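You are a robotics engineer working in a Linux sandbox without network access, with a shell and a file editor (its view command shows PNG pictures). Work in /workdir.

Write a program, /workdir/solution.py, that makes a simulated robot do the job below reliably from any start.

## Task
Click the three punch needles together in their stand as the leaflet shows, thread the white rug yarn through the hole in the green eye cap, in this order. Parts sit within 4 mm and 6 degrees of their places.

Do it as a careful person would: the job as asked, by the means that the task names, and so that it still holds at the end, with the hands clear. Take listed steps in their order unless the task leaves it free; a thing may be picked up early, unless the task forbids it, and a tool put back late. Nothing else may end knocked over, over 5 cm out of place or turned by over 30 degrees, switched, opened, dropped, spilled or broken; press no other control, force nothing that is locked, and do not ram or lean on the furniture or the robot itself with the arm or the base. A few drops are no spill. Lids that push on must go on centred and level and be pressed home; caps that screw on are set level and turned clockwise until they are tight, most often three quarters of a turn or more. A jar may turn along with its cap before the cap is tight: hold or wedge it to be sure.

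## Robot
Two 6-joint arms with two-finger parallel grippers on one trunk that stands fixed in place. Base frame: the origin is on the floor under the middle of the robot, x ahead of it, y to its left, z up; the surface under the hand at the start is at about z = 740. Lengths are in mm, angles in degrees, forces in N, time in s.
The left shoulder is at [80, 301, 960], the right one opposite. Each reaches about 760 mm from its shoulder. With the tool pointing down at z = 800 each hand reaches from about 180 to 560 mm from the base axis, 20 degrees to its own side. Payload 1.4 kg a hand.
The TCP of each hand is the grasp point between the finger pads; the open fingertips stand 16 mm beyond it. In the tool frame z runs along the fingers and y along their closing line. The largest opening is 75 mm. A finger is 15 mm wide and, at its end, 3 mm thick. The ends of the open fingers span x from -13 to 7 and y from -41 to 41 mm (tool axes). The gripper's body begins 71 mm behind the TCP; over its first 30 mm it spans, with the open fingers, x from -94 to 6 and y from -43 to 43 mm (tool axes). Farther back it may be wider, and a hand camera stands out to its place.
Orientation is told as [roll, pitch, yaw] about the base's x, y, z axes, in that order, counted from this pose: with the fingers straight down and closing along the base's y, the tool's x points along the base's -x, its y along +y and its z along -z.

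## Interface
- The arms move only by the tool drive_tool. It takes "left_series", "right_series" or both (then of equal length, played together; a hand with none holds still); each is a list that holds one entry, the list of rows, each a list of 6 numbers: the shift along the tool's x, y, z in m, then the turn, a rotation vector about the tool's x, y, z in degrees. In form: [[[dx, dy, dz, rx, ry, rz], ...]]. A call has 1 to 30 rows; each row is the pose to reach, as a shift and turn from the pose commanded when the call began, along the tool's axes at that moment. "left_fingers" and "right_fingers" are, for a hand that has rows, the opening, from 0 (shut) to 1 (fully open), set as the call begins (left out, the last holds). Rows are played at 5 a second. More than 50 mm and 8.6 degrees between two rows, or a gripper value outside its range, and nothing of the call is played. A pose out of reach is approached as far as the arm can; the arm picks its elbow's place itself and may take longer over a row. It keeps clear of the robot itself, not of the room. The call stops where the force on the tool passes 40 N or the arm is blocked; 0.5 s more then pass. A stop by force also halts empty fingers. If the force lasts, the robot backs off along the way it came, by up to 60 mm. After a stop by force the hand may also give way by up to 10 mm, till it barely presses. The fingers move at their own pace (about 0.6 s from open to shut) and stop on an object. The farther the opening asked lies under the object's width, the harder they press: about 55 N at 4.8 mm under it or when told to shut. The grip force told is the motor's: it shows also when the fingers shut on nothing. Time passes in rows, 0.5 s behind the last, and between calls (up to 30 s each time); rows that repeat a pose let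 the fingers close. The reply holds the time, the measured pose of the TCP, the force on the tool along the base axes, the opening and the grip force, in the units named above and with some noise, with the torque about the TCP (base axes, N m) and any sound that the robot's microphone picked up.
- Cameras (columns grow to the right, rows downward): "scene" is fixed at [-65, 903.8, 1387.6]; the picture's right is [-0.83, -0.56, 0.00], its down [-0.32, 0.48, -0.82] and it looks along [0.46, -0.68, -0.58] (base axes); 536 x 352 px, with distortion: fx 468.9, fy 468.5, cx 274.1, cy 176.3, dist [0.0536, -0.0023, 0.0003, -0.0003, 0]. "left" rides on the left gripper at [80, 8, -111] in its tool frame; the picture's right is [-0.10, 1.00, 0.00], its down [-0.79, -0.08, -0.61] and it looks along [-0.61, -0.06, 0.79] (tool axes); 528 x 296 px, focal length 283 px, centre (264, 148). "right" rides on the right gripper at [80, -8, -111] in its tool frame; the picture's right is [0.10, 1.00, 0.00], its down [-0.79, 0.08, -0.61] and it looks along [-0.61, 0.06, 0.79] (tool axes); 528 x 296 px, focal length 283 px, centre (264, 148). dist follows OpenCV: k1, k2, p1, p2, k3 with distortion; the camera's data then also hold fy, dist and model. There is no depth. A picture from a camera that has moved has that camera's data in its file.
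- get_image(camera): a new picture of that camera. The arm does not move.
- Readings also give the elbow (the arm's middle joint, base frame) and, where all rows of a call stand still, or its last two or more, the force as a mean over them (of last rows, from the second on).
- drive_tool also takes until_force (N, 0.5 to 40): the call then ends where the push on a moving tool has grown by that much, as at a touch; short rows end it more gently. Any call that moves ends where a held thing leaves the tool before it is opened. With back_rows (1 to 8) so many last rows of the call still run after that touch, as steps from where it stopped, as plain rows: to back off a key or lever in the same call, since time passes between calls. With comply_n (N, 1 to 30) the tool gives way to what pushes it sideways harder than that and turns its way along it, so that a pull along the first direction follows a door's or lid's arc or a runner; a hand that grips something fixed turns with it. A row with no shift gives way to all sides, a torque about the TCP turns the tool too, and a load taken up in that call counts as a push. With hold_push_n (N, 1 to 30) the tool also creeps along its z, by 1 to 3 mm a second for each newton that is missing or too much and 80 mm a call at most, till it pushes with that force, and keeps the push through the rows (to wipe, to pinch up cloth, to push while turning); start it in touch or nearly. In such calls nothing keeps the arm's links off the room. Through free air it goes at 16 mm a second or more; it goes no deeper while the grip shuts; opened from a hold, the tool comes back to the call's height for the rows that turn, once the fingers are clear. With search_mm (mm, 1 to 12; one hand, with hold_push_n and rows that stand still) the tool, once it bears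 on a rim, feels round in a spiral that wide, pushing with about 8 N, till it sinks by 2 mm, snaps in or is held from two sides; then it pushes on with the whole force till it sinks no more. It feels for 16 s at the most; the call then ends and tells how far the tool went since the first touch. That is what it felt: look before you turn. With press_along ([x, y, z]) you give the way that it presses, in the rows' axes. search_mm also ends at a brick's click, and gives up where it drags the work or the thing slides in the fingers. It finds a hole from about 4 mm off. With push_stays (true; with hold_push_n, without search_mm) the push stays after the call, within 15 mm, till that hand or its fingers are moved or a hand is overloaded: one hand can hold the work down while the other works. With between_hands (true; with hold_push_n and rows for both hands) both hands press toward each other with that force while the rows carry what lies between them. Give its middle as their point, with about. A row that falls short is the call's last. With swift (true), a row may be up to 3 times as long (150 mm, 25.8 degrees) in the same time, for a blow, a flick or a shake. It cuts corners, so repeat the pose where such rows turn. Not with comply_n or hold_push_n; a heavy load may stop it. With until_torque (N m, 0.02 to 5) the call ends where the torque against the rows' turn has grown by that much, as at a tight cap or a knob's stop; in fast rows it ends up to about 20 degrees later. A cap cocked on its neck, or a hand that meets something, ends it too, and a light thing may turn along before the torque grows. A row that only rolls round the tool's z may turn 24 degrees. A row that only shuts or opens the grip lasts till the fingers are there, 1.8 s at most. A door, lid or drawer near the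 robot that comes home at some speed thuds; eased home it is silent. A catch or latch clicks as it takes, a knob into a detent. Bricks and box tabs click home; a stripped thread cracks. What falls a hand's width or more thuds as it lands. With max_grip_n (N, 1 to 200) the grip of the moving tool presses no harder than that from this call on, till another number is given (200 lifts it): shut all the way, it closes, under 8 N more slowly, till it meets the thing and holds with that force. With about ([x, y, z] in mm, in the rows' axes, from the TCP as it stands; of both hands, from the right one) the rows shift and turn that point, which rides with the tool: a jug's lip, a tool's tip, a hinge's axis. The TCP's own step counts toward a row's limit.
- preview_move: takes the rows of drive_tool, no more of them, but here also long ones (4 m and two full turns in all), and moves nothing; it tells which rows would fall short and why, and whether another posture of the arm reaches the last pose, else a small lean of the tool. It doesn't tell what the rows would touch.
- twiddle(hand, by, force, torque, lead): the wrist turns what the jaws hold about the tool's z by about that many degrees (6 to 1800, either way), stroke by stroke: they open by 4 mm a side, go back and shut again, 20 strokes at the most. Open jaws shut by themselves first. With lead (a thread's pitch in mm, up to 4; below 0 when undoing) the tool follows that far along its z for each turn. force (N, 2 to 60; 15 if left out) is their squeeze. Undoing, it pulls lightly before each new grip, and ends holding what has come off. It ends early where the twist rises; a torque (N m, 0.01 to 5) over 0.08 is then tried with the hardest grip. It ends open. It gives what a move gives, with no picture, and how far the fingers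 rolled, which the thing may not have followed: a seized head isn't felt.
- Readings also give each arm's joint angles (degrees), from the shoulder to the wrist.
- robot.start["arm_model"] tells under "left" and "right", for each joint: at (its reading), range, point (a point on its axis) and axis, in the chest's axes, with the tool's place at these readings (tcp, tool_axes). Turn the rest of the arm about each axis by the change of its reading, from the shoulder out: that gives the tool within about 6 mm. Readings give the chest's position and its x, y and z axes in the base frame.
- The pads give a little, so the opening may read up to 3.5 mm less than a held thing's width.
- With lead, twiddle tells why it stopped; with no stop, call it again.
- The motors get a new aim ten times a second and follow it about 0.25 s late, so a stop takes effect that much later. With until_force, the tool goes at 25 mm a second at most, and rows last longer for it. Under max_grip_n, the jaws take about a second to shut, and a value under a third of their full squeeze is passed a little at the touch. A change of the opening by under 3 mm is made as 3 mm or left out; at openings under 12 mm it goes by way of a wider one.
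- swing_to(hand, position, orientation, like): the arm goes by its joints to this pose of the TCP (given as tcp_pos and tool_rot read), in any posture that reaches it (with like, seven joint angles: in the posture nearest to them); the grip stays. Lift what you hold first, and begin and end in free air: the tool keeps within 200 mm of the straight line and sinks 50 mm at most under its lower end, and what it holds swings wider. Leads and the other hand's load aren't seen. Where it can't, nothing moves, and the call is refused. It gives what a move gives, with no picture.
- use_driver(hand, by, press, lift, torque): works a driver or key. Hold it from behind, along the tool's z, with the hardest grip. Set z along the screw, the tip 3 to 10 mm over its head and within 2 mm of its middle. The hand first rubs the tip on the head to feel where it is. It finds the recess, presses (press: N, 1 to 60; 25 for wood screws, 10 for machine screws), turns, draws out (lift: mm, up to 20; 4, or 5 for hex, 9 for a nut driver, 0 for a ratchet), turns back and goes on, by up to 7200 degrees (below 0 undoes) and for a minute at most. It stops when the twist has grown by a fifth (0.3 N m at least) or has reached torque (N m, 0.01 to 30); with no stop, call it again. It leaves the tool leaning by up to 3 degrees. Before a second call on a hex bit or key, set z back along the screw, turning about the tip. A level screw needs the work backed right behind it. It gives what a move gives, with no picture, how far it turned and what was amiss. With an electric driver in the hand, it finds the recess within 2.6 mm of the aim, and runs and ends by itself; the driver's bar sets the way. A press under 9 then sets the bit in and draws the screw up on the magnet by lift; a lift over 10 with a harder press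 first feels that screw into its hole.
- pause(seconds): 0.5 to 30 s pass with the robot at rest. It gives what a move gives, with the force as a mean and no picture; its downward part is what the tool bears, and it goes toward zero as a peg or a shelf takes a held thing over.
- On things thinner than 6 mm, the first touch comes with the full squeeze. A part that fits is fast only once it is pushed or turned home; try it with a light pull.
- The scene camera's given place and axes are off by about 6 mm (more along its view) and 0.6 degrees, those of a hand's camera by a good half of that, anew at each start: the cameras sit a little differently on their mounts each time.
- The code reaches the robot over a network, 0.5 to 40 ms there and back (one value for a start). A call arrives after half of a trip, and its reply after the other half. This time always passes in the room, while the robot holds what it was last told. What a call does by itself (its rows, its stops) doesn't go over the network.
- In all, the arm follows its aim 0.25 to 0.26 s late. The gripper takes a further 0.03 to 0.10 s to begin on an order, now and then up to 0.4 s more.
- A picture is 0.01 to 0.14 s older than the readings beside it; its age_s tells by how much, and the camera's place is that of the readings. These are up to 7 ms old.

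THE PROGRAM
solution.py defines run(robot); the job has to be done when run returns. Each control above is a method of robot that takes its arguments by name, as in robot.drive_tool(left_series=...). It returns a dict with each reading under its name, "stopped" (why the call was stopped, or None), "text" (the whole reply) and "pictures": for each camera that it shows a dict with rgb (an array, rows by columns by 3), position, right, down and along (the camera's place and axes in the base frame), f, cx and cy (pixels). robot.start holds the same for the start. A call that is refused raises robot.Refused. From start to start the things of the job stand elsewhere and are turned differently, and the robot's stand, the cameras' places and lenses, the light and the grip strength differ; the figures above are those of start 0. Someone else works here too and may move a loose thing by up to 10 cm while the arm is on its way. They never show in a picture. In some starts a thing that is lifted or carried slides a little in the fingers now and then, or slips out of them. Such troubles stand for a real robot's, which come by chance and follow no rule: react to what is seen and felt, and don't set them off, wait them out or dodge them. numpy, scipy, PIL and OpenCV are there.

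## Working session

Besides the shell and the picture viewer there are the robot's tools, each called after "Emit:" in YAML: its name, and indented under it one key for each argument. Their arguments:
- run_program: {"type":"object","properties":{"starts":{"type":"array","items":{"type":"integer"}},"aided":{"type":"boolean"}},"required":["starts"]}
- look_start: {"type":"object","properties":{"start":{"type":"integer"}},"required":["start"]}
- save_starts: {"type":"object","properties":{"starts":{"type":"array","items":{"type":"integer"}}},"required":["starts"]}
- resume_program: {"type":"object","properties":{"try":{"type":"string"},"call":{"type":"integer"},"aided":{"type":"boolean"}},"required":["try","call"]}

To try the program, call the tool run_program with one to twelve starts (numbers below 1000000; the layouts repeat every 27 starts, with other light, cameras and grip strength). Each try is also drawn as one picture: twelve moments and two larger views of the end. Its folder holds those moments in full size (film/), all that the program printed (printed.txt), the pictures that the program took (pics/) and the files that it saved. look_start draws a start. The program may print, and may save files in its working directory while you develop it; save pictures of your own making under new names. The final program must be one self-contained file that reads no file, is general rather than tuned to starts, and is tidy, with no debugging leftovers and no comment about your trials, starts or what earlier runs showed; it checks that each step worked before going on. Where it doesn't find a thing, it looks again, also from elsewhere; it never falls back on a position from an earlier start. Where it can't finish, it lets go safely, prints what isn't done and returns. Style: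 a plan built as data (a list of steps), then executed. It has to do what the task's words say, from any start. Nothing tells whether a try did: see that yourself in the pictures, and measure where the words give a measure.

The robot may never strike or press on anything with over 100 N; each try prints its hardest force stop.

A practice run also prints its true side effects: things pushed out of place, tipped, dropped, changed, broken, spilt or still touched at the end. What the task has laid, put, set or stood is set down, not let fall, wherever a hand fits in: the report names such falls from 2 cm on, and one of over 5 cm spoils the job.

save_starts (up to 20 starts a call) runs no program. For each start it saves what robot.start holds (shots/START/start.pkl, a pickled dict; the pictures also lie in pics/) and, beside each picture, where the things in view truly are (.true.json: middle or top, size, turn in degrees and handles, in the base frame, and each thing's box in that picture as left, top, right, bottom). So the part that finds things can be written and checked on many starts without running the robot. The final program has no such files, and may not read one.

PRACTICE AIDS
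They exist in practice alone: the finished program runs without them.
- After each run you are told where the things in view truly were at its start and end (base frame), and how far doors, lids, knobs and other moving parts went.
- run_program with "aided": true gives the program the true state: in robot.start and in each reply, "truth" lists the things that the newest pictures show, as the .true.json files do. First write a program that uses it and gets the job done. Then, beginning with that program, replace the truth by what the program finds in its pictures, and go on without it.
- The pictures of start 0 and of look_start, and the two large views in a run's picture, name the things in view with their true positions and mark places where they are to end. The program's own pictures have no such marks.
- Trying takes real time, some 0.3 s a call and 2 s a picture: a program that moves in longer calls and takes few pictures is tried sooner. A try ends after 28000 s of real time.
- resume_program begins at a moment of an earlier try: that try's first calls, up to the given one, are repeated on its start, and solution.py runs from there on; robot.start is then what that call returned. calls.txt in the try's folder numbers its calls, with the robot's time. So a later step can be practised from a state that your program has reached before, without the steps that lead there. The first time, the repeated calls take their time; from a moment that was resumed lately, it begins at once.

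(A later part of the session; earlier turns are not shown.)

```bash
cd /workdir && cat src/p0_head.py src/p1_geom.py src/p2_room.py src/p3_sight.py
```

```text
"""Click three punch needles together in their stand and thread the green one."""

import itertools
import math
from dataclasses import dataclass, replace

import cv2
import numpy as np
from scipy import ndimage
from scipy.linalg import block_diag
from scipy.sparse.csgraph import dijkstra
from scipy.spatial import ConvexHull
from scipy.spatial.transform import Rotation
# ---------------------------------------------------------------- geometry

TABLE = 740.0
UP = np.array([0.0, 0.0, 1.0])
HANDS = ("left", "right")
SIDE = {"left": 1, "right": -1}
OTHER = {"left": "right", "right": "left"}
TOOL_DOWN = np.diag([-1.0, 1.0, -1.0])
JOINT_LOW = np.array([-148.0, -88, 2, -88, 2, -118])
JOINT_HIGH = np.array([173.0, 118, 175, 88, 178, 118])
UPPER_ARM, FOREARM, WRIST_DROP = 264.0, np.array([245.0, 0, 60]), 74.0
WRIST_TO_TCP = np.array([44.0, 0, 166.3])


def unit(v):
    v = np.asarray(v, float)
    return v / np.maximum(np.linalg.norm(v, axis=-1, keepdims=True), 1e-12)


def norm(v):
    return np.linalg.norm(v, axis=-1)


def wrap(angle, period=360.0):
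    return (angle + period / 2) % period - period / 2


def about(axis, degrees):
    """Rotation matrices about the base's x (0), y (1) or z (2)."""
    a = np.radians(np.asarray(degrees, float))
    i, j = (axis + 1) % 3, (axis + 2) % 3
    R = np.zeros(a.shape + (3, 3))
    R[..., axis, axis] = 1
    R[..., i, i] = R[..., j, j] = np.cos(a)
    R[..., j, i] = np.sin(a)
    R[..., i, j] = -np.sin(a)
    return R


def turn(rotvec):
    """Rotation matrices of rotation vectors in degrees."""
    v = np.radians(rotvec)
    angle = norm(v)[..., None, None] + 1e-12
    K = np.cross(np.eye(3), v[..., None, :]) / angle
    return np.eye(3) + np.sin(angle) * K + (1 - np.cos(angle)) * (K @ K)


def turn_of(R):
    flat = Rotation.from_matrix(R.reshape(-1, 3, 3)).as_rotvec()
    return np.degrees(flat).reshape(R.shape[:-1])


def turn_onto(a, b):
    """The shortest rotation that takes direction a to direction b."""
    a, b = unit(a), unit(b)
    axis = np.cross(a, b)
    return turn(unit(axis) * math.degrees(math.atan2(norm(axis), a @ b)))


def angle_between(a, b):
    return np.degrees(np.arccos(np.clip(np.sum(unit(a) * unit(b), -1), -1, 1)))


def heading(degrees):
    a = np.radians(degrees)
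    return np.stack([np.cos(a), np.sin(a), np.zeros_like(a)], -1)


def bearing(v):
    return np.degrees(np.arctan2(v[..., 1], v[..., 0]))


def frame_along(axis):
    """Rotations whose z is the given axis and whose x is level."""
    z = unit(axis)
    x = unit(np.cross(UP, z + [0, -1e-9, 0]))
    return np.stack([x, np.cross(z, x), z], -1)


def pose(R, p):
    R, p = np.asarray(R, float), np.asarray(p, float)
    T = np.zeros(np.broadcast_shapes(R.shape[:-2], p.shape[:-1]) + (4, 4))
    T[..., :3, :3], T[..., :3, 3], T[..., 3, 3] = R, p, 1
    return T


def rot(T):
    return T[..., :3, :3]


def pos(T):
    return T[..., :3, 3]


def spin(R, v):
    return (R @ np.asarray(v, float)[..., None])[..., 0]


def inverse(T):
    Rt = np.swapaxes(rot(T), -1, -2)
    return pose(Rt, -spin(Rt, pos(T)))


def carry(T, points):
    """Points (n, 3) or a point (3,) taken through one pose or a stack of them."""
    points = np.asarray(points, float)
    if points.ndim == 1:
        return spin(rot(T), points) + pos(T)
    return points @ np.swapaxes(rot(T), -1, -2) + pos(T)[..., None, :]


def shifted(T, v):
    return pose(rot(T), pos(T) + v)


def rolled(place, degrees):
    return place @ pose(about(2, degrees), np.zeros(3))


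def nudge(v):
    """The pose of a six-vector: shift in mm, rotation vector in degrees."""
    v = np.asarray(v, float)
    return pose(turn(v[..., 3:]), v[..., :3])


def offset_of(reference, T):
    """The six-vector that nudges reference into T."""
    D = inverse(reference) @ T
    return np.concatenate([pos(D), turn_of(rot(D))], -1)


def at(x=0.0, y=0.0, z=0.0):
    return pose(np.eye(3), [x, y, z])


def blend(A, B, fractions):
    """Poses on the straight way from A to B."""
    f = np.asarray(fractions, float)[:, None]
    return pose(rot(A) @ turn(f * turn_of(rot(A).T @ rot(B))), pos(A) + f * (pos(B) - pos(A)))


def told_rotation(roll_pitch_yaw):
    return Rotation.from_euler("xyz", roll_pitch_yaw, degrees=True).as_matrix() @ TOOL_DOWN


def arm_base(hand):
    return np.array([60.0, 300.0 * SIDE[hand], 960.0])


def arm_chain(hand, q):
    """Shoulder, elbow, wrist pitch joint, wrist centre, wrist frame and tool pose."""
    q, s = np.asarray(q, float), SIDE[hand]
    plane = about(2, -s * q[..., 0])
    shoulder = arm_base(hand) + spin(plane, [20.0, 0, 0])
    elbow = shoulder + spin(plane @ about(1, q[..., 1]), UPPER_ARM * UP)
    pitch = elbow + spin(plane @ about(1, q[..., 1] + q[..., 2] - 90), FOREARM)
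    link = plane @ about(1, q[..., 1] + q[..., 2] + q[..., 3] - 180)
    wrist = pitch - spin(link, WRIST_DROP * UP)
    R = link @ about(0, s * (q[..., 4] - 90)) @ about(2, s * q[..., 5]) @ TOOL_DOWN
    return shoulder, elbow, pitch, wrist, link, pose(R, wrist + spin(R, WRIST_TO_TCP))


def forward(hand, q):
    return arm_chain(hand, q)[-1]


def jacobian(hand, q):
    """Tool shift (m) and turn (rad) in base axes for each radian of each joint."""
    T, moved = forward(hand, q), forward(hand, q + 0.01 * np.eye(6))
    change = np.hstack([(pos(moved) - pos(T)) / 1000, np.radians(turn_of(rot(moved) @ rot(T).T))])
    return change.T / np.radians(0.01)


def weight_torques(hand, q):
    """The torque of the arm's own weight on each joint, N m."""
    shoulder, elbow, pitch, wrist, link, tool = arm_chain(hand, q)
    masses = [(1.47, (shoulder + elbow) / 2), (0.98, (elbow + pitch) / 2),
              (0.47, (pitch + wrist) / 2 + 20 * link[..., :, 0]), (0.4, wrist), (0.7, carry(tool, [-40, 0, -100]))]
    axes = [link[..., :, 1]] * 3 + [SIDE[hand] * link[..., :, 0], -SIDE[hand] * tool[..., :3, 2]]
    torques = [np.zeros(np.shape(q)[:-1])]
    for j, (axis, origin) in enumerate(zip(axes, (shoulder, elbow, pitch, wrist, wrist))):
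        lever = sum(mass * (place - origin) for mass, place in masses[j:])
        torques.append(9.81e-3 * (axis[..., 1] * lever[..., 0] - axis[..., 0] * lever[..., 1]))
    return np.stack(torques, -1)


def solve_joints(hand, T):
    """Joint angles for tool poses, elbow up; NaN where the pose is out of reach."""
    s = SIDE[hand]
    w = pos(T) - spin(rot(T), WRIST_TO_TCP) - arm_base(hand)
    azimuth = bearing(w)
    M = about(2, -azimuth) @ rot(T) @ TOOL_DOWN
    pitch = np.arctan2(M[..., 0, 2], M[..., 2, 2])
    pitch = np.where(pitch > 2.2, pitch - 2 * np.pi, pitch)
    side = np.degrees(-np.arcsin(np.clip(M[..., 1, 2], -1, 1)))
    roll = np.degrees(np.arctan2(M[..., 1, 0], M[..., 1, 1]))
    out = np.hypot(w[..., 0], w[..., 1]) - 20 + WRIST_DROP * np.sin(pitch)
    high = w[..., 2] + WRIST_DROP * np.cos(pitch)
    fore = norm(FOREARM)
    c = (out**2 + high**2 - UPPER_ARM**2 - fore**2) / (2 * UPPER_ARM * fore)
    bend = np.arccos(np.where(np.abs(c) <= 1, c, np.nan))
    q2 = np.degrees(np.arctan2(out, high) - np.arctan2(fore * np.sin(bend), UPPER_ARM + fore * np.cos(bend)))
    q3 = np.degrees(bend + math.atan2(FOREARM[2], FOREARM[0]))
    return np.stack([-s * azimuth, q2, q3, np.degrees(pitch) + 180 - q2 - q3, 90 + s * side, s * roll], -1)


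def joint_room(q):
    """Degrees left to the nearest joint limit or to a stretched or folded wrist or elbow."""
    low = np.maximum(JOINT_LOW, [-110, -60, 26, -88, 8, -118])
    high = np.minimum(JOINT_HIGH, [110, 118, 170, 88, 172, 118])
    return np.nan_to_num(np.minimum(q - low, high - q).min(-1), nan=-99.0)
# ---------------------------------------------------------------- clearance

@dataclass
class Box:
    place: np.ndarray
    size: np.ndarray

    def distance(self, points):
        d = np.abs((points - pos(self.place)) @ rot(self.place)) - np.asarray(self.size) / 2
        return norm(np.maximum(d, 0)) + np.minimum(d.max(-1), 0)

    def bounds(self):
        return pos(self.place), norm(np.asarray(self.size)) / 2


@dataclass
class Rod:
    start: np.ndarray
    end: np.ndarray
    radius: float

    def distance(self, points):
        along = self.end - self.start
        t = np.clip((points - self.start) @ along / max(along @ along, 1e-9), 0, 1)
        return norm(points - self.start - t[..., None] * along) - self.radius

    def bounds(self):
        return (self.start + self.end) / 2, norm(self.end - self.start) / 2 + self.radius


@dataclass
class Lathe:
    """A stack of cylinders (low, high, radius) about the z of its place."""
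    place: np.ndarray
    stages: np.ndarray

    def distance(self, points):
        local = (points - pos(self.place)) @ rot(self.place)
        low, high, radius = self.stages.T
        out = np.hypot(local[..., :1], local[..., 1:2]) - radius
        along = np.maximum(low - local[..., 2:], local[..., 2:] - high)
        return (np.hypot(np.maximum(out, 0), np.maximum(along, 0)) + np.minimum(np.maximum(out, along), 0)).min(-1)

    def bounds(self):
        return pos(self.place), math.hypot(np.abs(self.stages[:, :2]).max(), self.stages[:, 2].max())


FINGER_SECTIONS = (  # z, least and greatest x, thickness
    (15.2, -8.3, 5.8, 2.6), (9, -12.5, 6.3, 3.4), (1, -18, 6.8, 4.4), (-7, -23, 7.3, 5.4), (-15, -28, 7.6, 6.5),
    (-26, -36, 7.6, 11.3), (-40, -46, 7.6, 17.3), (-52, -66, 7.6, 22), (-62, -94, 7.6, 23))


def gripper_balls(hand, gap):
    """Balls (x, y, z, radius) that outline the gripper in its tool frame."""
    balls = []
    for z, back, front, thick in FINGER_SECTIONS:
        for x in np.linspace(back, front, 2 + int((front - back) / (10 if z > -20 else 20))):
            balls += [(x, s * (gap / 2 + y), z, 0) for s in (-1, 1) for y in (0, thick)]
    for x, y in itertools.product((-82, -57, -31, -6), (-31, -10, 10, 31)):
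        balls += [(x, y, -74, 13), (x, y, -88, 13)]
    balls += [(-44, 0, z, 31) for z in (-115, -145, -175)]
    balls += [(x, 8 * SIDE[hand], -115, 7) for x in (0, 20, 40, 60)]
    balls += [(88, 8 * SIDE[hand], -121, 22)]
    return np.array(balls, float)


def link_balls(hand, q):
    """Centres and radii of balls that outline the arm's links, from the wrist to the shoulder."""
    shoulder, elbow, pitch, wrist, link, _ = arm_chain(hand, q)
    centres = [wrist + spin(link, [x, 0, 0]) for x in (45.0, 75.0)] + [wrist, (wrist + pitch) / 2, pitch]
    centres += [pitch + f * (elbow - pitch) for f in (0.2, 0.4, 0.6, 0.8, 1)]
    centres += [shoulder + f * (elbow - shoulder) for f in (0.75, 0.5)]
    return np.stack(centres, -2), np.array([42.0, 42, 38, 38, 46, 42, 42, 44, 50, 60, 45, 45])


def arm_shapes(hand, q, tool, gap):
    """An arm as an obstacle to the other one."""
    shoulder, elbow, pitch, wrist, link, _ = arm_chain(hand, q)
    camera = carry(tool, [88, 8 * SIDE[hand], -121])
    return [Rod(shoulder, elbow, 55), Rod(elbow, pitch, 56), Rod(pitch, wrist, 46),
            Rod(wrist, wrist + spin(link, [70.0, 0, 0]), 46), Rod(wrist, carry(tool, [-44, 0, -120]), 33),
            Rod(carry(tool, [-20, 0, -115]), camera, 8), Rod(camera, camera, 22)] + finger_boxes(tool, gap)


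def finger_boxes(tool, gap):
    boxes = [Box(tool @ at(-44, 0, -80), np.array([100, max(86, gap + 46), 38]))]
    for (z0, *_), (z1, back, front, thick) in zip(FINGER_SECTIONS, FINGER_SECTIONS[1:]):
        size = np.array([front - back, gap + 2 * thick, z0 - z1])
        boxes.append(Box(tool @ at((back + front) / 2, 0, (z0 + z1) / 2), size))
    return boxes


TRUNK = [Box(at(z=817), np.array([320.0, 870, 66])), *(Rod(arm_base(hand) - 120 * UP, arm_base(hand), 50) for hand in HANDS)]


def clearance(points, radii, obstacles, reach=60.0):
    """Distance of each ball to the obstacles, up to reach."""
    flat = points.reshape(-1, 3)
    room, sizes = np.full(len(flat), float(reach)), np.resize(radii, len(flat))
    squares = np.sum(flat**2, -1)
    for shape in obstacles:
        centre, size = shape.bounds()
        near = squares - 2 * flat @ centre + centre @ centre < (size + reach + sizes) ** 2
        if near.any():
            room[near] = np.minimum(room[near], shape.distance(flat[near]) - sizes[near])
    return room.reshape(points.shape[:-1])


def body_room(hand, q, balls):
    """How far an arm with these balls at its hand stays from the robot's trunk and its own upper arm."""
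    shoulder, elbow, *_, tool = arm_chain(hand, q)
    links, radii = link_balls(hand, q)
    balls = balls[(balls[:, 3] > 0) | (np.arange(len(balls)) % 5 == 0)]
    points, radii = np.concatenate([carry(tool, balls[:, :3]), links[..., :-2, :]], -2), np.append(balls[:, 3], radii[:-2])
    way, along = (points - shoulder[..., None, :])[..., :-6, :], unit(elbow - shoulder)[..., None, :]
    beside = norm(way - np.clip(np.sum(way * along, -1, keepdims=True), 0, UPPER_ARM) * along) - radii[:-6] - 55
    return np.minimum(clearance(points, radii, TRUNK, 30).min(-1), beside.min(-1))
# ---------------------------------------------------------------- pictures and outlines

COLOURS = ("red", "blue", "green")
TINT_MIX = {"red": (1, -1.75, 0.75), "green": (-0.7, 1, -0.3), "blue": (-0.74, -0.26, 1),
            "grey": (-1, 0, 1), "black": (-1, -0.3, 0.5), "bright": (0.4, 0.4, 0.2)}
TINT_LEVEL = {"red": 0.30, "green": 0.16, "blue": 0.22}
EDGE_NOISE, EDGE_SHIFT, EDGE_SWELL = 0.45, 0.12, 0.35


def tint(rgb, colour):
    """How far a pixel departs from wood toward a colour; linear in the pixel."""
    return rgb @ np.array(TINT_MIX[colour], np.float32)


def lookup(image, pixels):
    """Values of an image at fractional pixels."""
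    flat = np.asarray(pixels, np.float32).reshape(-1, 2)
    padded = np.zeros((-(-len(flat) // 256) * 256, 2), np.float32)
    padded[:len(flat)] = flat
    values = cv2.remap(image, padded.reshape(-1, 256, 2), None, cv2.INTER_LINEAR, borderMode=cv2.BORDER_REPLICATE)
    return values.reshape((len(padded),) + image.shape[2:])[:len(flat)].reshape(np.shape(pixels)[:-1] + image.shape[2:])


class Picture:
    """One camera picture with its lens; camera axes are right, down, along."""

    def __init__(self, data, camera):
        self.camera = camera
        self.rgb = np.asarray(data["rgb"], np.float32)
        self.f = np.array([data["f"], data.get("fy", data["f"])], float)
        self.centre = np.array([data["cx"], data["cy"]], float) - 0.5
        if "dist" in data:
            K = np.array([[self.f[0], 0, self.centre[0]], [0, self.f[1], self.centre[1]], [0, 0, 1]])
            self.rgb = cv2.undistort(self.rgb, K, np.array(data["dist"], float))
        u, _, vt = np.linalg.svd(np.column_stack([data["right"], data["down"], data["along"]]))
        self.told = pose(u @ vt, data["position"])
        self.place = self.told
        self.size = np.array(self.rgb.shape[1::-1])
        self.postures, self.gap, self.screens, self.maps = {}, 0.0, [], {}
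        self.found, self.missed = {}, []

    def pixel(self, points):
        """Pixels of points in the camera's frame."""
        return points[..., :2] / np.maximum(points[..., 2:], 1.0) * self.f + self.centre

    def local(self, points):
        return (points - pos(self.place)) @ rot(self.place)

    def project(self, points):
        return self.pixel(self.local(points))

    def ray(self, pixels):
        """Unit directions in the base frame."""
        xy = (np.asarray(pixels, float) - self.centre) / self.f
        return unit(np.concatenate([xy, np.ones_like(xy[..., :1])], -1)) @ rot(self.place).T

    def on_level(self, pixels, height):
        d, eye = self.ray(pixels), pos(self.place)
        return eye + d * ((height - eye[2]) / np.minimum(d[..., 2], -1e-3))[..., None]

    def shows(self, points, margin=2.0):
        """Which points are in the picture and not behind the camera's own gripper."""
        points = self.local(points)
        uv = self.pixel(points)
        seen = (points[..., 2] > 20) & (uv > margin).all(-1) & (uv < self.size - 1 - margin).all(-1)
        for planes in self.screens:
            seen &= ~behind(planes, points)
        return seen

    def likeness(self, colour):
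        """For each pixel, from 0 to 1, how much it looks like a colour."""
        if colour not in self.maps:
            rgb = cv2.GaussianBlur(self.rgb, (0, 0), 0.6)
            bright = rgb.max(-1) + 25
            share = tint(rgb, colour) / bright
            if colour == "grey":
                around = cv2.medianBlur(np.clip(-255 * share, 25, 255).astype(np.uint8), 21) / np.float32(255)
                value = 1.25 * (1 - (rgb.max(-1) - rgb.min(-1)) / bright / around)
            elif colour == "black":
                value = (150 - bright) / 50
            elif colour == "bright":
                value = (rgb.min(-1) - 60) / 100
            else:
                if colour == "red":
                    share = np.minimum(share, 1.5 * (rgb[..., 0] - rgb[..., 2]) / bright)
                value = share / TINT_LEVEL[colour] / 2
            self.maps[colour] = np.clip(value, 0, 1).astype(np.float32)
        return self.maps[colour]

    def sample(self, colour, points):
        return lookup(self.likeness(colour), self.project(points))

    def blobs(self, colour):
        """Centre and area of each patch of a colour."""
        mask = cv2.morphologyEx((self.likeness(colour) > 0.5).astype(np.uint8), cv2.MORPH_CLOSE, np.ones((3, 3)))
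        count, _, stats, centres = cv2.connectedComponentsWithStats(mask)
        return [(centres[i], stats[i, 4]) for i in range(1, count) if stats[i, 4] >= 8]


def behind(planes, points):
    """Whether the lines from the origin to the points pass through a convex body."""
    rate = points @ planes[:, :3].T
    limit = -planes[:, 3] / np.where(np.abs(rate) < 1e-9, 1e-9, rate)
    return np.where(rate < 0, limit, 0).max(-1) < np.minimum(np.where(rate >= 0, limit, 1).min(-1), 1)


def gripper_screens(mount, gap):
    """The fingers and their rail as convex bodies in the frame of their camera."""
    finger = np.array([(6.5, 0, 16), (-9, 0, 16), (6.5, 3.2, 16), (-9, 3.2, 16), (-43, 0, -35), (8, 0, -48),
                       (8, 21.5, -48), (-50, 18, -42), (-94, 0, -63), (-94, 23, -63), (8, 0, -63), (8, 23, -63)])
    bodies = [(finger + [0, gap / 2 - 0.3, 0]) * [1, side, 1] for side in (-1, 1)]
    bodies.append(np.array(list(itertools.product((-94, 9), (-max(44, gap / 2 + 24), max(44, gap / 2 + 24)), (-57, -95)))))
    return [np.unique(ConvexHull(carry(inverse(mount), body)).equations.round(5), axis=0) for body in bodies]


def hidden_by(shapes, eye, points):
    """Which points have one of the shapes between them and the eye."""
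    hidden = np.zeros(len(points), bool)
    if len(points):
        way = unit(eye - points)
        samples = points[:, None] + way[:, None] * np.geomspace(2, 220, 26)[:, None]
        for shape in shapes:
            centre, size = shape.bounds()
            along = np.maximum(np.sum((centre - points) * way, -1), 0)
            near = norm(points + along[:, None] * way - centre) < size
            if near.any():
                hidden[near] |= shape.distance(samples[near]).min(-1) < -0.4
    return hidden


@dataclass
class Drum:
    """A coloured cylinder about a thing's z: solid, a band, a rod, a flat disc or a hole in one."""
    colour: str
    low: float
    high: float
    radius: float
    kind: str = "solid"
    at: tuple = (0.0, 0.0)
    slants: tuple = (0, 180)  # the angles from its axis under which its outline can be relied on

    def outline(self, eye):
        """Points and tangents of the colour's border seen from eye, and points inside it."""
        origin = np.array([*self.at, 0.0])
        eye = eye - origin
        facing = math.degrees(math.atan2(eye[1], eye[0]))
        half = math.degrees(math.acos(min(1.0, self.radius / max(math.hypot(eye[0], eye[1]), 1e-6))))
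        angles = facing + np.arange(-174.0, 180, 12)
        front = np.abs(angles - facing) < half
        points, tangents = [np.zeros((0, 3))], [np.zeros((0, 3))]
        for z, sign in ((self.high, 1), (self.low, -1)):
            if self.kind in ("disc", "hole"):
                keep = np.full(len(angles), sign > 0)
            elif self.kind == "solid" and sign * (eye[2] - z) > 0:
                keep = ~front
            else:
                keep = front & (self.kind != "rod")
            points.append(heading(angles[keep]) * self.radius + z * UP)
            tangents.append(heading(angles[keep] + 90))
        if self.high - self.low > 2 and half > 15:
            heights = np.linspace(self.low, self.high, 2 + max(2, int((self.high - self.low) / 2.2)))[1:-1]
            for side in (-half, half):
                points.append(heading(facing + side) * self.radius + heights[:, None] * UP)
                tangents.append(np.tile(UP, (len(heights), 1)))
        count = None if self.slants[0] <= angle_between(eye, UP) <= self.slants[1] else 0
        points, tangents = np.vstack(points)[:count], np.vstack(tangents)[:count]
        inside = np.where(tangents[:, 2:] > 0, points * UP, (self.low + self.high) / 2 * UP)
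        if self.kind == "band":
            inside += 0.9 * points * [1, 1, 0] * (tangents[:, 2:] == 0)
        if self.kind == "hole":
            inside = 2 * points - inside
        return points + origin, tangents, inside + origin

    def patches(self):
        """Middles of small patches of the surface, and their normals times their areas."""
        ring = heading(np.arange(0, 360, 90 if self.kind == "rod" else 30))
        count = max(1, round((self.high - self.low) / 4))
        heights = self.low + (np.arange(count) + 0.5) * (self.high - self.low) / count
        points = [ring * self.radius * (0.3 if self.kind == "rod" else 1) + z * UP for z in heights]
        areas = [ring * 2 * np.pi * self.radius * (self.high - self.low) / count / len(ring)] * count
        for (z, sign), share in itertools.product(((self.high, 1), (self.low, -1)), (0.5, 0.87)):
            if self.kind == "solid":
                points.append(ring * self.radius * share + z * UP)
                areas.append(np.tile(sign * UP * np.pi * self.radius**2 / 2 / len(ring), (len(ring), 1)))
        return np.vstack(points), np.vstack(areas)


@dataclass
class Seam:
    """A fixed piece of outline."""
    colour: str
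    points: np.ndarray
    tangents: np.ndarray
    inside: np.ndarray

    def outline(self, eye):
        return self.points, self.tangents, self.inside


def finger_seam(gap):
    """The edges of the two fingers that their camera sees against the table, in the tool frame."""
    tip, heel, pad = (5.6, 0, 14.9), (-8.1, 0, 14.9), (-41.2, 0, -35)
    outer, kink, root = (5.6, 2.35, 14.9), (7.6, 6.1, -14.4), (7.4, 20.5, -48)
    lines = [(outer, kink, 6, (0, -1, 0)), (kink, root, 10, (0, -1, 0)), (tip, outer, 2, (0, 0, -1))]
    if gap > 30:
        lines += [(tip, heel, 3, (0, 1, -1)), (heel, pad, 12, (0, 1, 0))]
    rows = []
    for side, (a, b, count, inward) in itertools.product((-1, 1), lines):
        way = np.subtract(b, a)
        for point in a + np.linspace(0, 1, count + 2)[1:-1, None] * way + [0, gap / 2, 0]:
            rows.append(np.array([point, unit(way), point + inward]) * [1, side, 1])
    return Seam("black", *np.swapaxes(rows, 0, 1))


def steepest_fall(profiles, steps, span):
    """Where each profile falls most steeply, to a fraction of a pixel, and by how much."""
    smooth = ndimage.gaussian_filter1d(profiles, 1.2, axis=1, mode="nearest")
    fall = -np.gradient(smooth, axis=1)
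    score = np.where(np.abs(steps) <= span, fall * (1 - 0.3 * (steps / span) ** 2), -1e9)
    peak = score.argmax(1)
    rows = np.arange(len(peak))[:, None]
    near = np.clip(peak[:, None] + np.arange(-4, 5), 0, len(steps) - 1)
    weight = np.maximum(fall[rows, near] - 0.35 * fall[rows, peak[:, None]], 0) + 1e-9
    where = np.sum(weight * steps[near], 1) / weight.sum(1)
    return where, smooth[rows[:, 0], near[:, 0]] - smooth[rows[:, 0], near[:, -1]]


class Edges:
    """Where one picture shows the outline of a thing, looked for within span pixels of a guessed place."""

    def __init__(self, picture, place, pieces, span, shapes=()):
        self.picture = picture
        outlines = [piece.outline(carry(inverse(place), pos(picture.place))) for piece in pieces]
        points, tangents, inside = (np.vstack(part) for part in zip(*outlines))
        owner = np.repeat(np.arange(len(pieces)), [len(outline[0]) for outline in outlines])
        beside = carry(place, points + 1.2 * unit(points - inside))
        seen = picture.shows(carry(place, points), 3) & picture.shows(beside, 1)
        seen[seen] = ~hidden_by(shapes, pos(picture.place), carry(place, points[seen]))
        points, tangents, inside, owner = points[seen], tangents[seen], inside[seen], owner[seen]
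        uv = picture.project(carry(place, points))
        normals = unit(picture.project(carry(place, points + 0.1 * tangents)) - uv)[:, ::-1] * [1, -1]
        normals *= np.sign(np.sum(normals * (uv - picture.project(carry(place, inside))), -1))[:, None]
        steps = np.arange(-span - 3, span + 3.01, 0.5)
        where, good = np.zeros(len(uv)), np.zeros(len(uv), bool)
        for k in np.unique(owner):
            own, colour = owner == k, pieces[k].colour
            rgb = lookup(picture.rgb, uv[own, None] + steps[:, None] * normals[own, None])
            where[own], drop = steepest_fall(tint(rgb, colour), steps, span)
            within = uv[own, None] + (where[own, None, None] - [[0.7], [2]]) * normals[own, None]
            good[own] = ((drop > 4 + 0.07 * lookup(picture.rgb, within[:, 1]).max(-1))
                         & (lookup(picture.likeness(colour), within).max(-1) > 0.25))
        self.looked = len(points)
        self.points, self.normals, self.owner = points[good], normals[good], np.eye(len(pieces))[owner[good]]
        self.offsets = (np.sum(uv * normals, -1) + where)[good]

    def misses(self, place):
        return np.sum(self.picture.project(carry(place, self.points)) * self.normals, -1) - self.offsets

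    def hits(self, place):
        return int(np.sum(np.abs(self.misses(place)) < 1.1))

    def equations(self, place, scale):
        """Information and pull on a nudge of the thing; errors common to its edges are allowed for."""
        relative = inverse(self.picture.place) @ place
        X, miss = carry(relative, self.points), self.misses(place)
        slope = self.normals * self.picture.f / X[:, 2:]
        slope = np.column_stack([slope, -np.sum(slope * X[:, :2], -1) / X[:, 2]]) @ rot(relative)
        J = np.hstack([slope, np.radians(np.cross(self.points, slope)),
                       EDGE_SHIFT * self.normals, EDGE_SWELL * self.owner])
        weight = 1 / (1 + (miss / scale) ** 2) ** 2 / EDGE_NOISE**2
        H, g = J.T @ (J * weight[:, None]), -J.T @ (weight * miss)
        gain = H[:6, 6:] @ np.linalg.inv(H[6:, 6:] + np.eye(len(g) - 6))
        return H[:6, :6] - gain @ H[6:, :6], g[:6] - gain @ g[6:]


def information(*spreads):
    return np.diag(1 / np.square(np.array(spreads, float)))


def fit_outline(trace, guess, prior, spans):
    """Refine a place; trace(place, span) gives a list of Edges and prior is the information on the guess."""
    place, traced = guess, []
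    for span in spans:
        traced = trace(place, span)
        for scale in (span, max(span / 2, 1.2), max(span / 3, 1.2)):
            H, g = (sum(part) for part in zip(*(edges.equations(place, scale) for edges in traced)))
            place = place @ nudge(np.linalg.solve(H + prior, g - prior @ offset_of(guess, place)))
    return place, traced


class Sighting:
    """A thing's pose in a camera's frame as one picture tells it."""

    def __init__(self, edges, place):
        H, g = edges.equations(place, 1.2)
        values, vectors = np.linalg.eigh(H)
        values = np.sqrt(np.maximum(values, 1e-7))
        self.root, self.aim = (vectors * values).T, vectors.T @ g / values
        self.relative = inverse(edges.picture.place) @ place
        self.hits, self.looked = edges.hits(place), edges.looked

    def residuals(self, relative):
        return offset_of(self.relative, relative) @ self.root.T - self.aim
```

```bash
cd /workdir && cat src/p4_things.py src/p5_belief.py src/p6_arm.py
```

```text
# ---------------------------------------------------------------- the things of the job

STAND_SIZE = np.array([240.0, 90.0, 46.0])
STAND_TOP = TABLE + STAND_SIZE[2]
BLOCK_SIZE = np.array([160.0, 48.0, 40.0])
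HOLES = {"red": (-75.0, 8.0), "blue": (0.0, 8.0), "green": (75.0, 8.0)}
NEEDLE = {"red": 27.0, "blue": 31.0, "green": 34.0}
KINDS = ("point", "handle", "cap")
EYE_CENTRE, EYE_RADIUS = 13.0, 5.5


@dataclass
class Thing:
    """A rigid thing: what the cameras look for and the room it takes; its z is up when assembled."""
    name: str
    kind: str
    colour: str
    drums: list
    stages: np.ndarray = None

    def shape(self, place):
        if self.stages is None:
            return Box(place @ at(z=-STAND_SIZE[2] / 2), STAND_SIZE)
        return Lathe(place, self.stages)

    def middles(self):
        return np.array([(*drum.at, (drum.low + drum.high) / 2) for drum in self.drums])

    def trace(self, picture, place, span, shapes=()):
        own = [] if self.stages is None else [Lathe(place, self.stages + [0.4, -0.4, -0.8])]
        return Edges(picture, place, self.drums, span, [*shapes, *own])

    def lowest(self, place):
        """The height of its lowest point."""
        rise = place[..., 2, 2, None]
        low, high, radius = self.stages.T
        return place[..., 2, 3] + (np.minimum(low * rise, high * rise) - radius * np.sqrt(1.000001 - rise**2)).min(-1)


def make_part(kind, colour):
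    if kind == "point":
        tip = -7 - NEEDLE[colour]
        drums = [Drum(colour, -6.8, 6.8, 7.6), Drum("grey", tip + 2, -8, 1.5, "rod"), Drum("grey", 8, 16, 3, "rod")]
        stages = [(tip, -7, 1.5), (-7, 7, 8), (7, 17, 3)]
    elif kind == "handle":
        drums = [Drum(colour, -6.5, 9.5, 9.8, "band"), Drum(colour, -36.5, -32.3, 14.4, "band")]
        stages = [(-45, -40, 7), (-40, -36.5, 11), (-36.5, -32.3, 14.4), (-32.3, -26, 11), (-26, -6.5, 8.6),
                  (-6.5, 9.5, 9.8), (9.5, 31, 8.4), (31, 38, 11.5), (38, 45, 5)]
    else:
        drums = [Drum(colour, -6.5, 6.5, 11.8)]
        stages = [(-6.5, 6.5, 12), (6.5, 19.5, 1.5)]
    return Thing(f"{colour} {kind}", kind, colour, drums, np.array(stages, float))


PARTS = {part.name: part for part in (make_part(kind, colour) for kind in KINDS for colour in COLOURS)}
STAND = Thing("stand", "stand", "", [Drum(colour, 0, 0, radius, kind, HOLES[colour]) for colour in COLOURS
                                     for radius, kind in ((18, "disc"), (9, "hole"))])
THINGS = {"stand": STAND, **PARTS}


def part_balls(part, place):
    """Balls that cover a part."""
    balls = []
    for low, high, radius in part.stages:
        inset = min(radius, (high - low) / 2)
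        for z in np.linspace(low + inset, high - inset, 1 + int((high - low) / 7)):
            if radius < 1.6 * inset:
                balls.append((0, 0, z, radius))
            else:
                balls += [(*heading(a)[:2] * (radius - inset), z, inset) for a in range(0, 360, 45)]
    balls = np.array(balls, float)
    return np.column_stack([carry(place, balls[:, :3]), balls[:, 3]])


def eye_roll(picture, place):
    """The roll that turns a cap's x along the hole of its eye, and how plainly the picture shows that."""
    rgb = cv2.GaussianBlur(picture.rgb, (0, 0), 0.5)
    steel = np.clip(1.2 - 2.2 * (rgb.max(-1) - rgb.min(-1)) / (rgb.max(-1) + 25), 0, 1)
    ring = EYE_CENTRE * UP + EYE_RADIUS * heading(np.arange(-50.0, 231, 10))[:, [2, 0, 1]]
    rolls, shifts = np.arange(-90.0, 90, 2), np.array(list(itertools.product(np.linspace(-1.2, 1.2, 5), repeat=2)))
    on, left, right = (lookup(steel, picture.project(carry(rolled(place, rolls), ring + [side, 0, 0]))
                              + shifts[:, None, None]).mean(-1) for side in (0, -2.6, 2.6))
    scores = ndimage.gaussian_filter1d((on - (left + right) / 4).max(0), 1.5, mode="wrap")
    return rolls[scores.argmax()], scores.max() - np.median(scores)
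# ---------------------------------------------------------------- estimating where everything is

ARM_ERRORS = {  # mean and spread of what makes a tool lie off its reading
    "base": ((0, 0, -3, 0, -0.9, 0), (12, 5, 5, 0.5, 0.5, 0.5)),
    "zero": ((0, 0, 0, 0, 0, 0), (0.6, 0.6, 0.5, 2.6, 2, 2.6)),
    "bend": ((0, 0.03, 0.04, 0.4, 0.6, 0.07), (0.001, 0.03, 0.03, 0.25, 0.25, 0.1)),
    "flange": ((0, 0, 0, 0, 0, 0), (1, 1, 1, 0.3, 0.3, 0.3)),
    "drift": ((0, 0, 0, 0, 0, 0), (0.4, 0.4, 0.4, 0.08, 0.08, 0.08)),
}
SCENE_SPREAD = (8, 8, 12, 0.8, 0.8, 0.8)


class Belief:
    """One Gaussian over the errors of the arms and the scene camera and the places of the things."""

    def __init__(self, scene_told, mounts):
        self.mean, self.cov = np.zeros(0), np.zeros((0, 0))
        self.slots, self.frames, self.mounts = {}, {}, mounts
        for hand, (error, (mean, spread)) in itertools.product(HANDS, ARM_ERRORS.items()):
            self.renew((hand, error), spread, mean)
        self.put("scene", scene_told, SCENE_SPREAD)

    def renew(self, key, spread, mean=0.0):
        if key not in self.slots:
            self.slots[key] = slice(len(self.mean), len(self.mean) + 6)
            self.mean, self.cov = np.append(self.mean, np.zeros(6)), block_diag(self.cov, np.eye(6))
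        slot = self.slots[key]
        self.mean[slot] = mean
        self.cov[slot, :] = self.cov[:, slot] = 0
        self.cov[slot, slot] = np.diag(np.square(spread))

    def put(self, name, relative, spread, parent=None):
        """Start afresh on a thing, at a pose in the frame of its parent: the base, a hand or a thing."""
        self.frames[name] = parent, relative
        self.renew(name, spread)

    def loosen(self, key, spread):
        self.cov[self.slots[key], self.slots[key]] += np.diag(np.square(spread))

    def roll(self, name, degrees):
        """Turn the frame of a round thing about its own axis."""
        (parent, relative), slot, R = self.frames[name], self.slots[name], about(2, degrees)
        self.frames[name] = parent, relative @ pose(R, np.zeros(3))
        change = block_diag(R.T, R.T)
        self.mean[slot] = change @ self.mean[slot]
        self.cov[slot, :] = change @ self.cov[slot, :]
        self.cov[:, slot] = self.cov[:, slot] @ change.T

    def travel(self, hand, degrees):
        """An arm's local error fades as it moves on."""
        keep, slot = math.exp(-degrees / 60), self.slots[hand, "drift"]
        self.mean[slot] *= keep
        self.cov[slot, :] *= keep
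        self.cov[:, slot] *= keep
        self.loosen((hand, "drift"), np.multiply(ARM_ERRORS["drift"][1], math.sqrt(1 - keep**2)))

    def tool(self, hand, q, x=None):
        """The true pose of a tool at joint angles q."""
        base, zero, bend, flange, drift = ((self.mean if x is None else x)[..., self.slots[hand, error]]
                                           for error in ARM_ERRORS)
        foot = at(*arm_base(hand))
        bent = forward(hand, q + zero + bend * weight_torques(hand, q))
        return foot @ nudge(base) @ inverse(foot) @ bent @ nudge(flange + drift)

    def relative(self, name, x=None):
        return self.frames[name][1] @ nudge((self.mean if x is None else x)[..., self.slots[name]])

    def place(self, name, postures, x=None, known=None):
        known = {} if known is None else known
        if name not in known:
            if name in HANDS:
                known[name] = self.tool(name, postures[name], x)
            elif self.frames[name][0] is None:
                known[name] = self.relative(name, x)
            else:
                known[name] = self.place(self.frames[name][0], postures, x, known) @ self.relative(name, x)
        return known[name]

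    def camera(self, picture, x=None, known=None):
        return self.place(picture.camera, picture.postures, x, known) @ self.mounts.get(picture.camera, np.eye(4))

    def trials(self, x):
        return x + 1e-3 * np.vstack([np.zeros(len(x)), np.eye(len(x))])

    def spread_between(self, poses):
        """Covariance of a nudge of the first pose, given the poses of all trial states."""
        J = offset_of(poses[0], poses[1:]).T / 1e-3
        return J @ self.cov @ J.T

    def doubts(self, picture, names):
        """For each thing, the covariance of its pose as seen from the picture's camera."""
        x, known = self.trials(self.mean), {}
        back = inverse(self.camera(picture, x, known))
        return {name: self.spread_between(back @ self.place(name, picture.postures, x, known)) for name in names}

    def absorb(self, views, shake=0.3, rounds=2):
        """Take in pictures with their sightings; shake scales the error that each picture has on its own."""
        size, x = len(self.mean), self.mean.copy()
        prior = np.linalg.inv(self.cov)
        own = shake * np.array(ARM_ERRORS["drift"][1])
        shakes = np.zeros((len(views), 6))
        for turn_number in range(rounds):
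            H, g, eliminated = prior.copy(), prior @ (self.mean - x), []
            for (picture, sightings), now in zip(views, shakes):
                trial, known = self.trials(np.concatenate([x, now])), {}
                back = inverse(self.camera(picture, trial, known) @ nudge(trial[:, size:] * own))
                A, b = block_diag(np.zeros((size, size)), np.eye(6)), np.concatenate([np.zeros(size), -now])
                for name, sighting in sightings.items():
                    r = sighting.residuals(back @ self.place(name, picture.postures, trial, known))
                    J = (r[1:] - r[0]).T / 1e-3
                    weight = 1 / (1 + r[0] @ r[0] / 30) if turn_number > rounds // 2 - 1 else 1.0
                    A, b = A + weight * J.T @ J, b - weight * J.T @ r[0]
                solved = np.linalg.solve(A[size:, size:], np.column_stack([A[size:, :size], b[size:]]))
                H += A[:size, :size] - A[:size, size:] @ solved[:, :size]
                g += b[:size] - A[:size, size:] @ solved[:, size]
                eliminated.append(solved)
            step = np.linalg.solve(H, g)
            x += step
            shakes += [solved[:, size] - solved[:, :size] @ step for solved in eliminated]
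        self.mean, self.cov = x, np.linalg.inv((H + H.T) / 2)
        for (picture, _), now in zip(views, shakes):
            picture.place = self.camera(picture) @ nudge(now * own)
# ---------------------------------------------------------------- moving an arm

DEAD_BAND = np.array([0.25, 0.85, 0.48, 0.46, 0.39, 0.39])  # degrees by which friction holds a joint off its aim
PLAY = np.array([0.19, 0.06, 0.02, 0.04, 0.08, 0.08])  # degrees of slack behind the motor
SCATTER = 0.12  # degrees by which a short step of a joint misses
STIFFNESS = np.radians([75.0, 75, 75, 15, 11, 11])  # N m for each degree
FULL_GAP = 75.0


class Trouble(Exception):
    """A step did not work out."""


class Arm:
    """Drives one arm along true paths, making up for the friction and slack of its joints."""

    def __init__(self, robot, hand, belief):
        self.robot, self.hand, self.belief = robot, hand, belief
        self.slack, self.snaps = np.zeros(6), 0
        self.read(robot.start)
        self.aim = self.motor.copy()
        self.opening = self.gap

    def read(self, reply):
        def reading(name):
            return reply[f"{self.hand}_{name}"]

        self.told = pose(told_rotation(reading("tool_rot")), reading("tcp_pos"))
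        self.motor = np.delete(reading("joint angles"), 2)
        self.sharpen(self.told)
        self.gap = reading("finger_gap")
        self.force = np.array(reply.get(f"{self.hand}_mean force") or reading("ft_force"))
        self.torque = np.array(reading("ft_torque"))
        self.text = reply["text"]
        self.snaps += "snap" in str(reply.get("heard"))

    def sharpen(self, told):
        """A told pose gives the joint angles more finely than their own readings."""
        exact = solve_joints(self.hand, told)
        if np.all(np.abs(exact - self.motor) < 0.6):
            self.motor = exact

    @property
    def q(self):
        return self.motor - self.slack

    @property
    def tool(self):
        return self.belief.tool(self.hand, self.q)

    def joints_for(self, T, near=None):
        """Joint angles that put the true tool at poses T; NaN where there are none."""
        q = np.broadcast_to(self.q if near is None else near, T.shape[:-2] + (6,))
        for _ in range(3):
            found = solve_joints(self.hand, T @ inverse(self.belief.tool(self.hand, q)) @ forward(self.hand, q))
            q = np.where(np.isnan(found), q, found)
        return found

    def send(self, aims, **options):
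        """Play joint aims as rows."""
        before = self.motor
        moves = offset_of(forward(self.hand, self.aim), forward(self.hand, aims)) * [1e-3, 1e-3, 1e-3, 1, 1, 1]
        reply = self.robot.drive_tool(**{f"{self.hand}_series": [moves.tolist()]}, **options)
        self.read(reply)
        self.slack = np.clip(self.slack + self.motor - before, -PLAY, PLAY)
        self.belief.travel(self.hand, np.abs(self.motor - before).sum())
        self.aim = aims[-1].copy()
        if reply["stopped"] or "out of reach" in self.text:
            self.aim = self.motor.copy()
            raise Trouble(f"the {self.hand} arm stopped short: {(reply['stopped'] or 'out of reach')[:90]}")

    def follow(self, path, free=True, **options):
        """Take the joints through a path, a row for each of its points; free says that it ends in free air."""
        for begin in range(0, len(path), 29):
            lead = np.clip(self.aim - self.q, -DEAD_BAND - PLAY, DEAD_BAND + PLAY)
            turning, run, aims = self.q, np.zeros(6), []
            for q in path[begin:begin + 29]:
                step = np.where(np.abs(q - turning) > 0.03, q - turning, 0)
                lead = np.where(step != 0, np.sign(step) * (DEAD_BAND + PLAY), lead)
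                run = np.where(step * run < 0, step, run + step)
                turning = turning + step
                aims.append(turning + lead)
            self.send(np.array(aims + aims[-1:]), **options)
            self.slack = np.where(np.abs(run) > 0.6, np.sign(run) * PLAY, self.slack)
            if free and norm(self.force) < 8:
                off = self.motor + (np.abs(run) > 0.6) * np.sign(run) * DEAD_BAND - self.aim
                usual = np.where(np.abs(run) > 0.6, 0.3, DEAD_BAND + 0.3)
                self.aim += off - np.clip(off, -usual, usual)

    def paced(self, path, pace):
        """Rows along a finely divided joint path, easing in and out; pace is the longest step in mm."""
        tools = forward(self.hand, path)
        steps = offset_of(tools[:-1], tools[1:])
        effort = np.max([norm(steps[:, :3]) / pace, norm(steps[:, 3:]) / min(5.8, 0.4 * pace),
                         np.abs(np.diff(path, axis=0)).max(-1) / 8], 0)
        done = np.concatenate([[0], np.cumsum(effort + 1e-9)])
        count = int(done[-1] + 1.5) + 1
        speed = np.minimum(1, np.minimum(np.arange(count) + 0.8, np.arange(count)[::-1] + 0.8) / 2)
        marks = np.cumsum(speed) / speed.sum() * done[-1]
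        return np.column_stack([np.interp(marks, done, angles) for angles in path.T])

    def swing(self, stations, pace=32.0):
        """Go by the joints through the given postures."""
        rows, last = [], self.q
        for q in stations:
            rows.append(self.paced(np.linspace(last, q, 24), pace))
            last = q
        self.follow(np.vstack(rows))

    def slide(self, *goals, pace=12.0, **options):
        """Take the tool along straight lines through true poses."""
        rows, last = [], self.tool
        for goal in goals:
            path = self.joints_for(blend(last, goal, np.linspace(0, 1, 16)))
            if not joint_room(path[1:]).min() > -1.5:
                raise Trouble(f"the {self.hand} arm cannot reach along that line")
            rows.append(self.paced(path, pace))
            last = goal
        self.follow(np.vstack(rows), **options)

    def miss(self, goal, point):
        """The shift of a point of the tool and the turn, in base axes, that are still missing to a true pose."""
        return np.concatenate([carry(goal, point) - carry(self.tool, point), turn_of(rot(goal) @ rot(self.tool).T)])

    def rates(self, point):
        """Shift of a point of the tool (mm) and turn (degrees) in base axes for a degree of each joint."""
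        J = jacobian(self.hand, self.q)
        lever = spin(rot(self.tool), point)
        return np.vstack([np.radians(1000 * J[:3] + np.cross(J[3:].T, lever).T), J[3:]])

    def creep(self, goal, point=(0, 0, 0)):
        """One short step toward a true pose, by as few joints as will do, since each one that moves adds scatter."""
        weights = np.array([1, 1, 0.6, 0.7, 0.7, 0.5])
        J, miss = self.rates(point) * weights[:, None], self.miss(goal, point) * weights
        used = np.array(list(itertools.product((0, 1), repeat=6)))
        steps = np.linalg.pinv(J * used[:, None]) @ miss * used
        step = steps[np.argmin(norm(steps @ J.T - miss) ** 2 + used @ (SCATTER * norm(J.T)) ** 2)]
        way, lead = np.sign(step), self.aim - self.motor
        lead = np.where(way * lead > 0.6 * DEAD_BAND, lead, way * DEAD_BAND)
        self.send(np.where(step != 0, self.q + step + way * PLAY + lead, self.aim)[None])

    def settle(self, goal, point=(0, 0, 0), within=0.6, tries=6):
        """Creep on until a point of the tool is where a true pose has it."""
        for _ in range(tries):
            if norm(self.miss(goal, point) * [1, 1, 0.6, 0.4, 0.4, 0.3]) < within:
                break
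            self.creep(goal, point)

    def lean(self, force, goal, point):
        """One step toward pressing straight down with a force at a point of the tool, which keeps the goal's attitude."""
        J = self.rates(point)
        torque = np.degrees(J[:3].T @ np.clip(self.force - force * UP, -5, 5)) / 1000
        upright = np.linalg.solve(J, self.miss(goal, point) * [0, 0, 0, 0.5, 0.5, 0.5])
        aims = np.linspace(self.aim, self.aim + 0.7 * torque / STIFFNESS + upright, 4)
        self.send(aims[[1, 2, 3, 3, 3, 3]])

    def hold_still(self, rows=3, **options):
        self.send(np.tile(self.aim, (rows, 1)), **options)

    def set_fingers(self, opening, **options):
        self.opening = opening
        self.hold_still(1, **{f"{self.hand}_fingers": float(np.clip(opening / FULL_GAP, 0, 1))}, **options)
```

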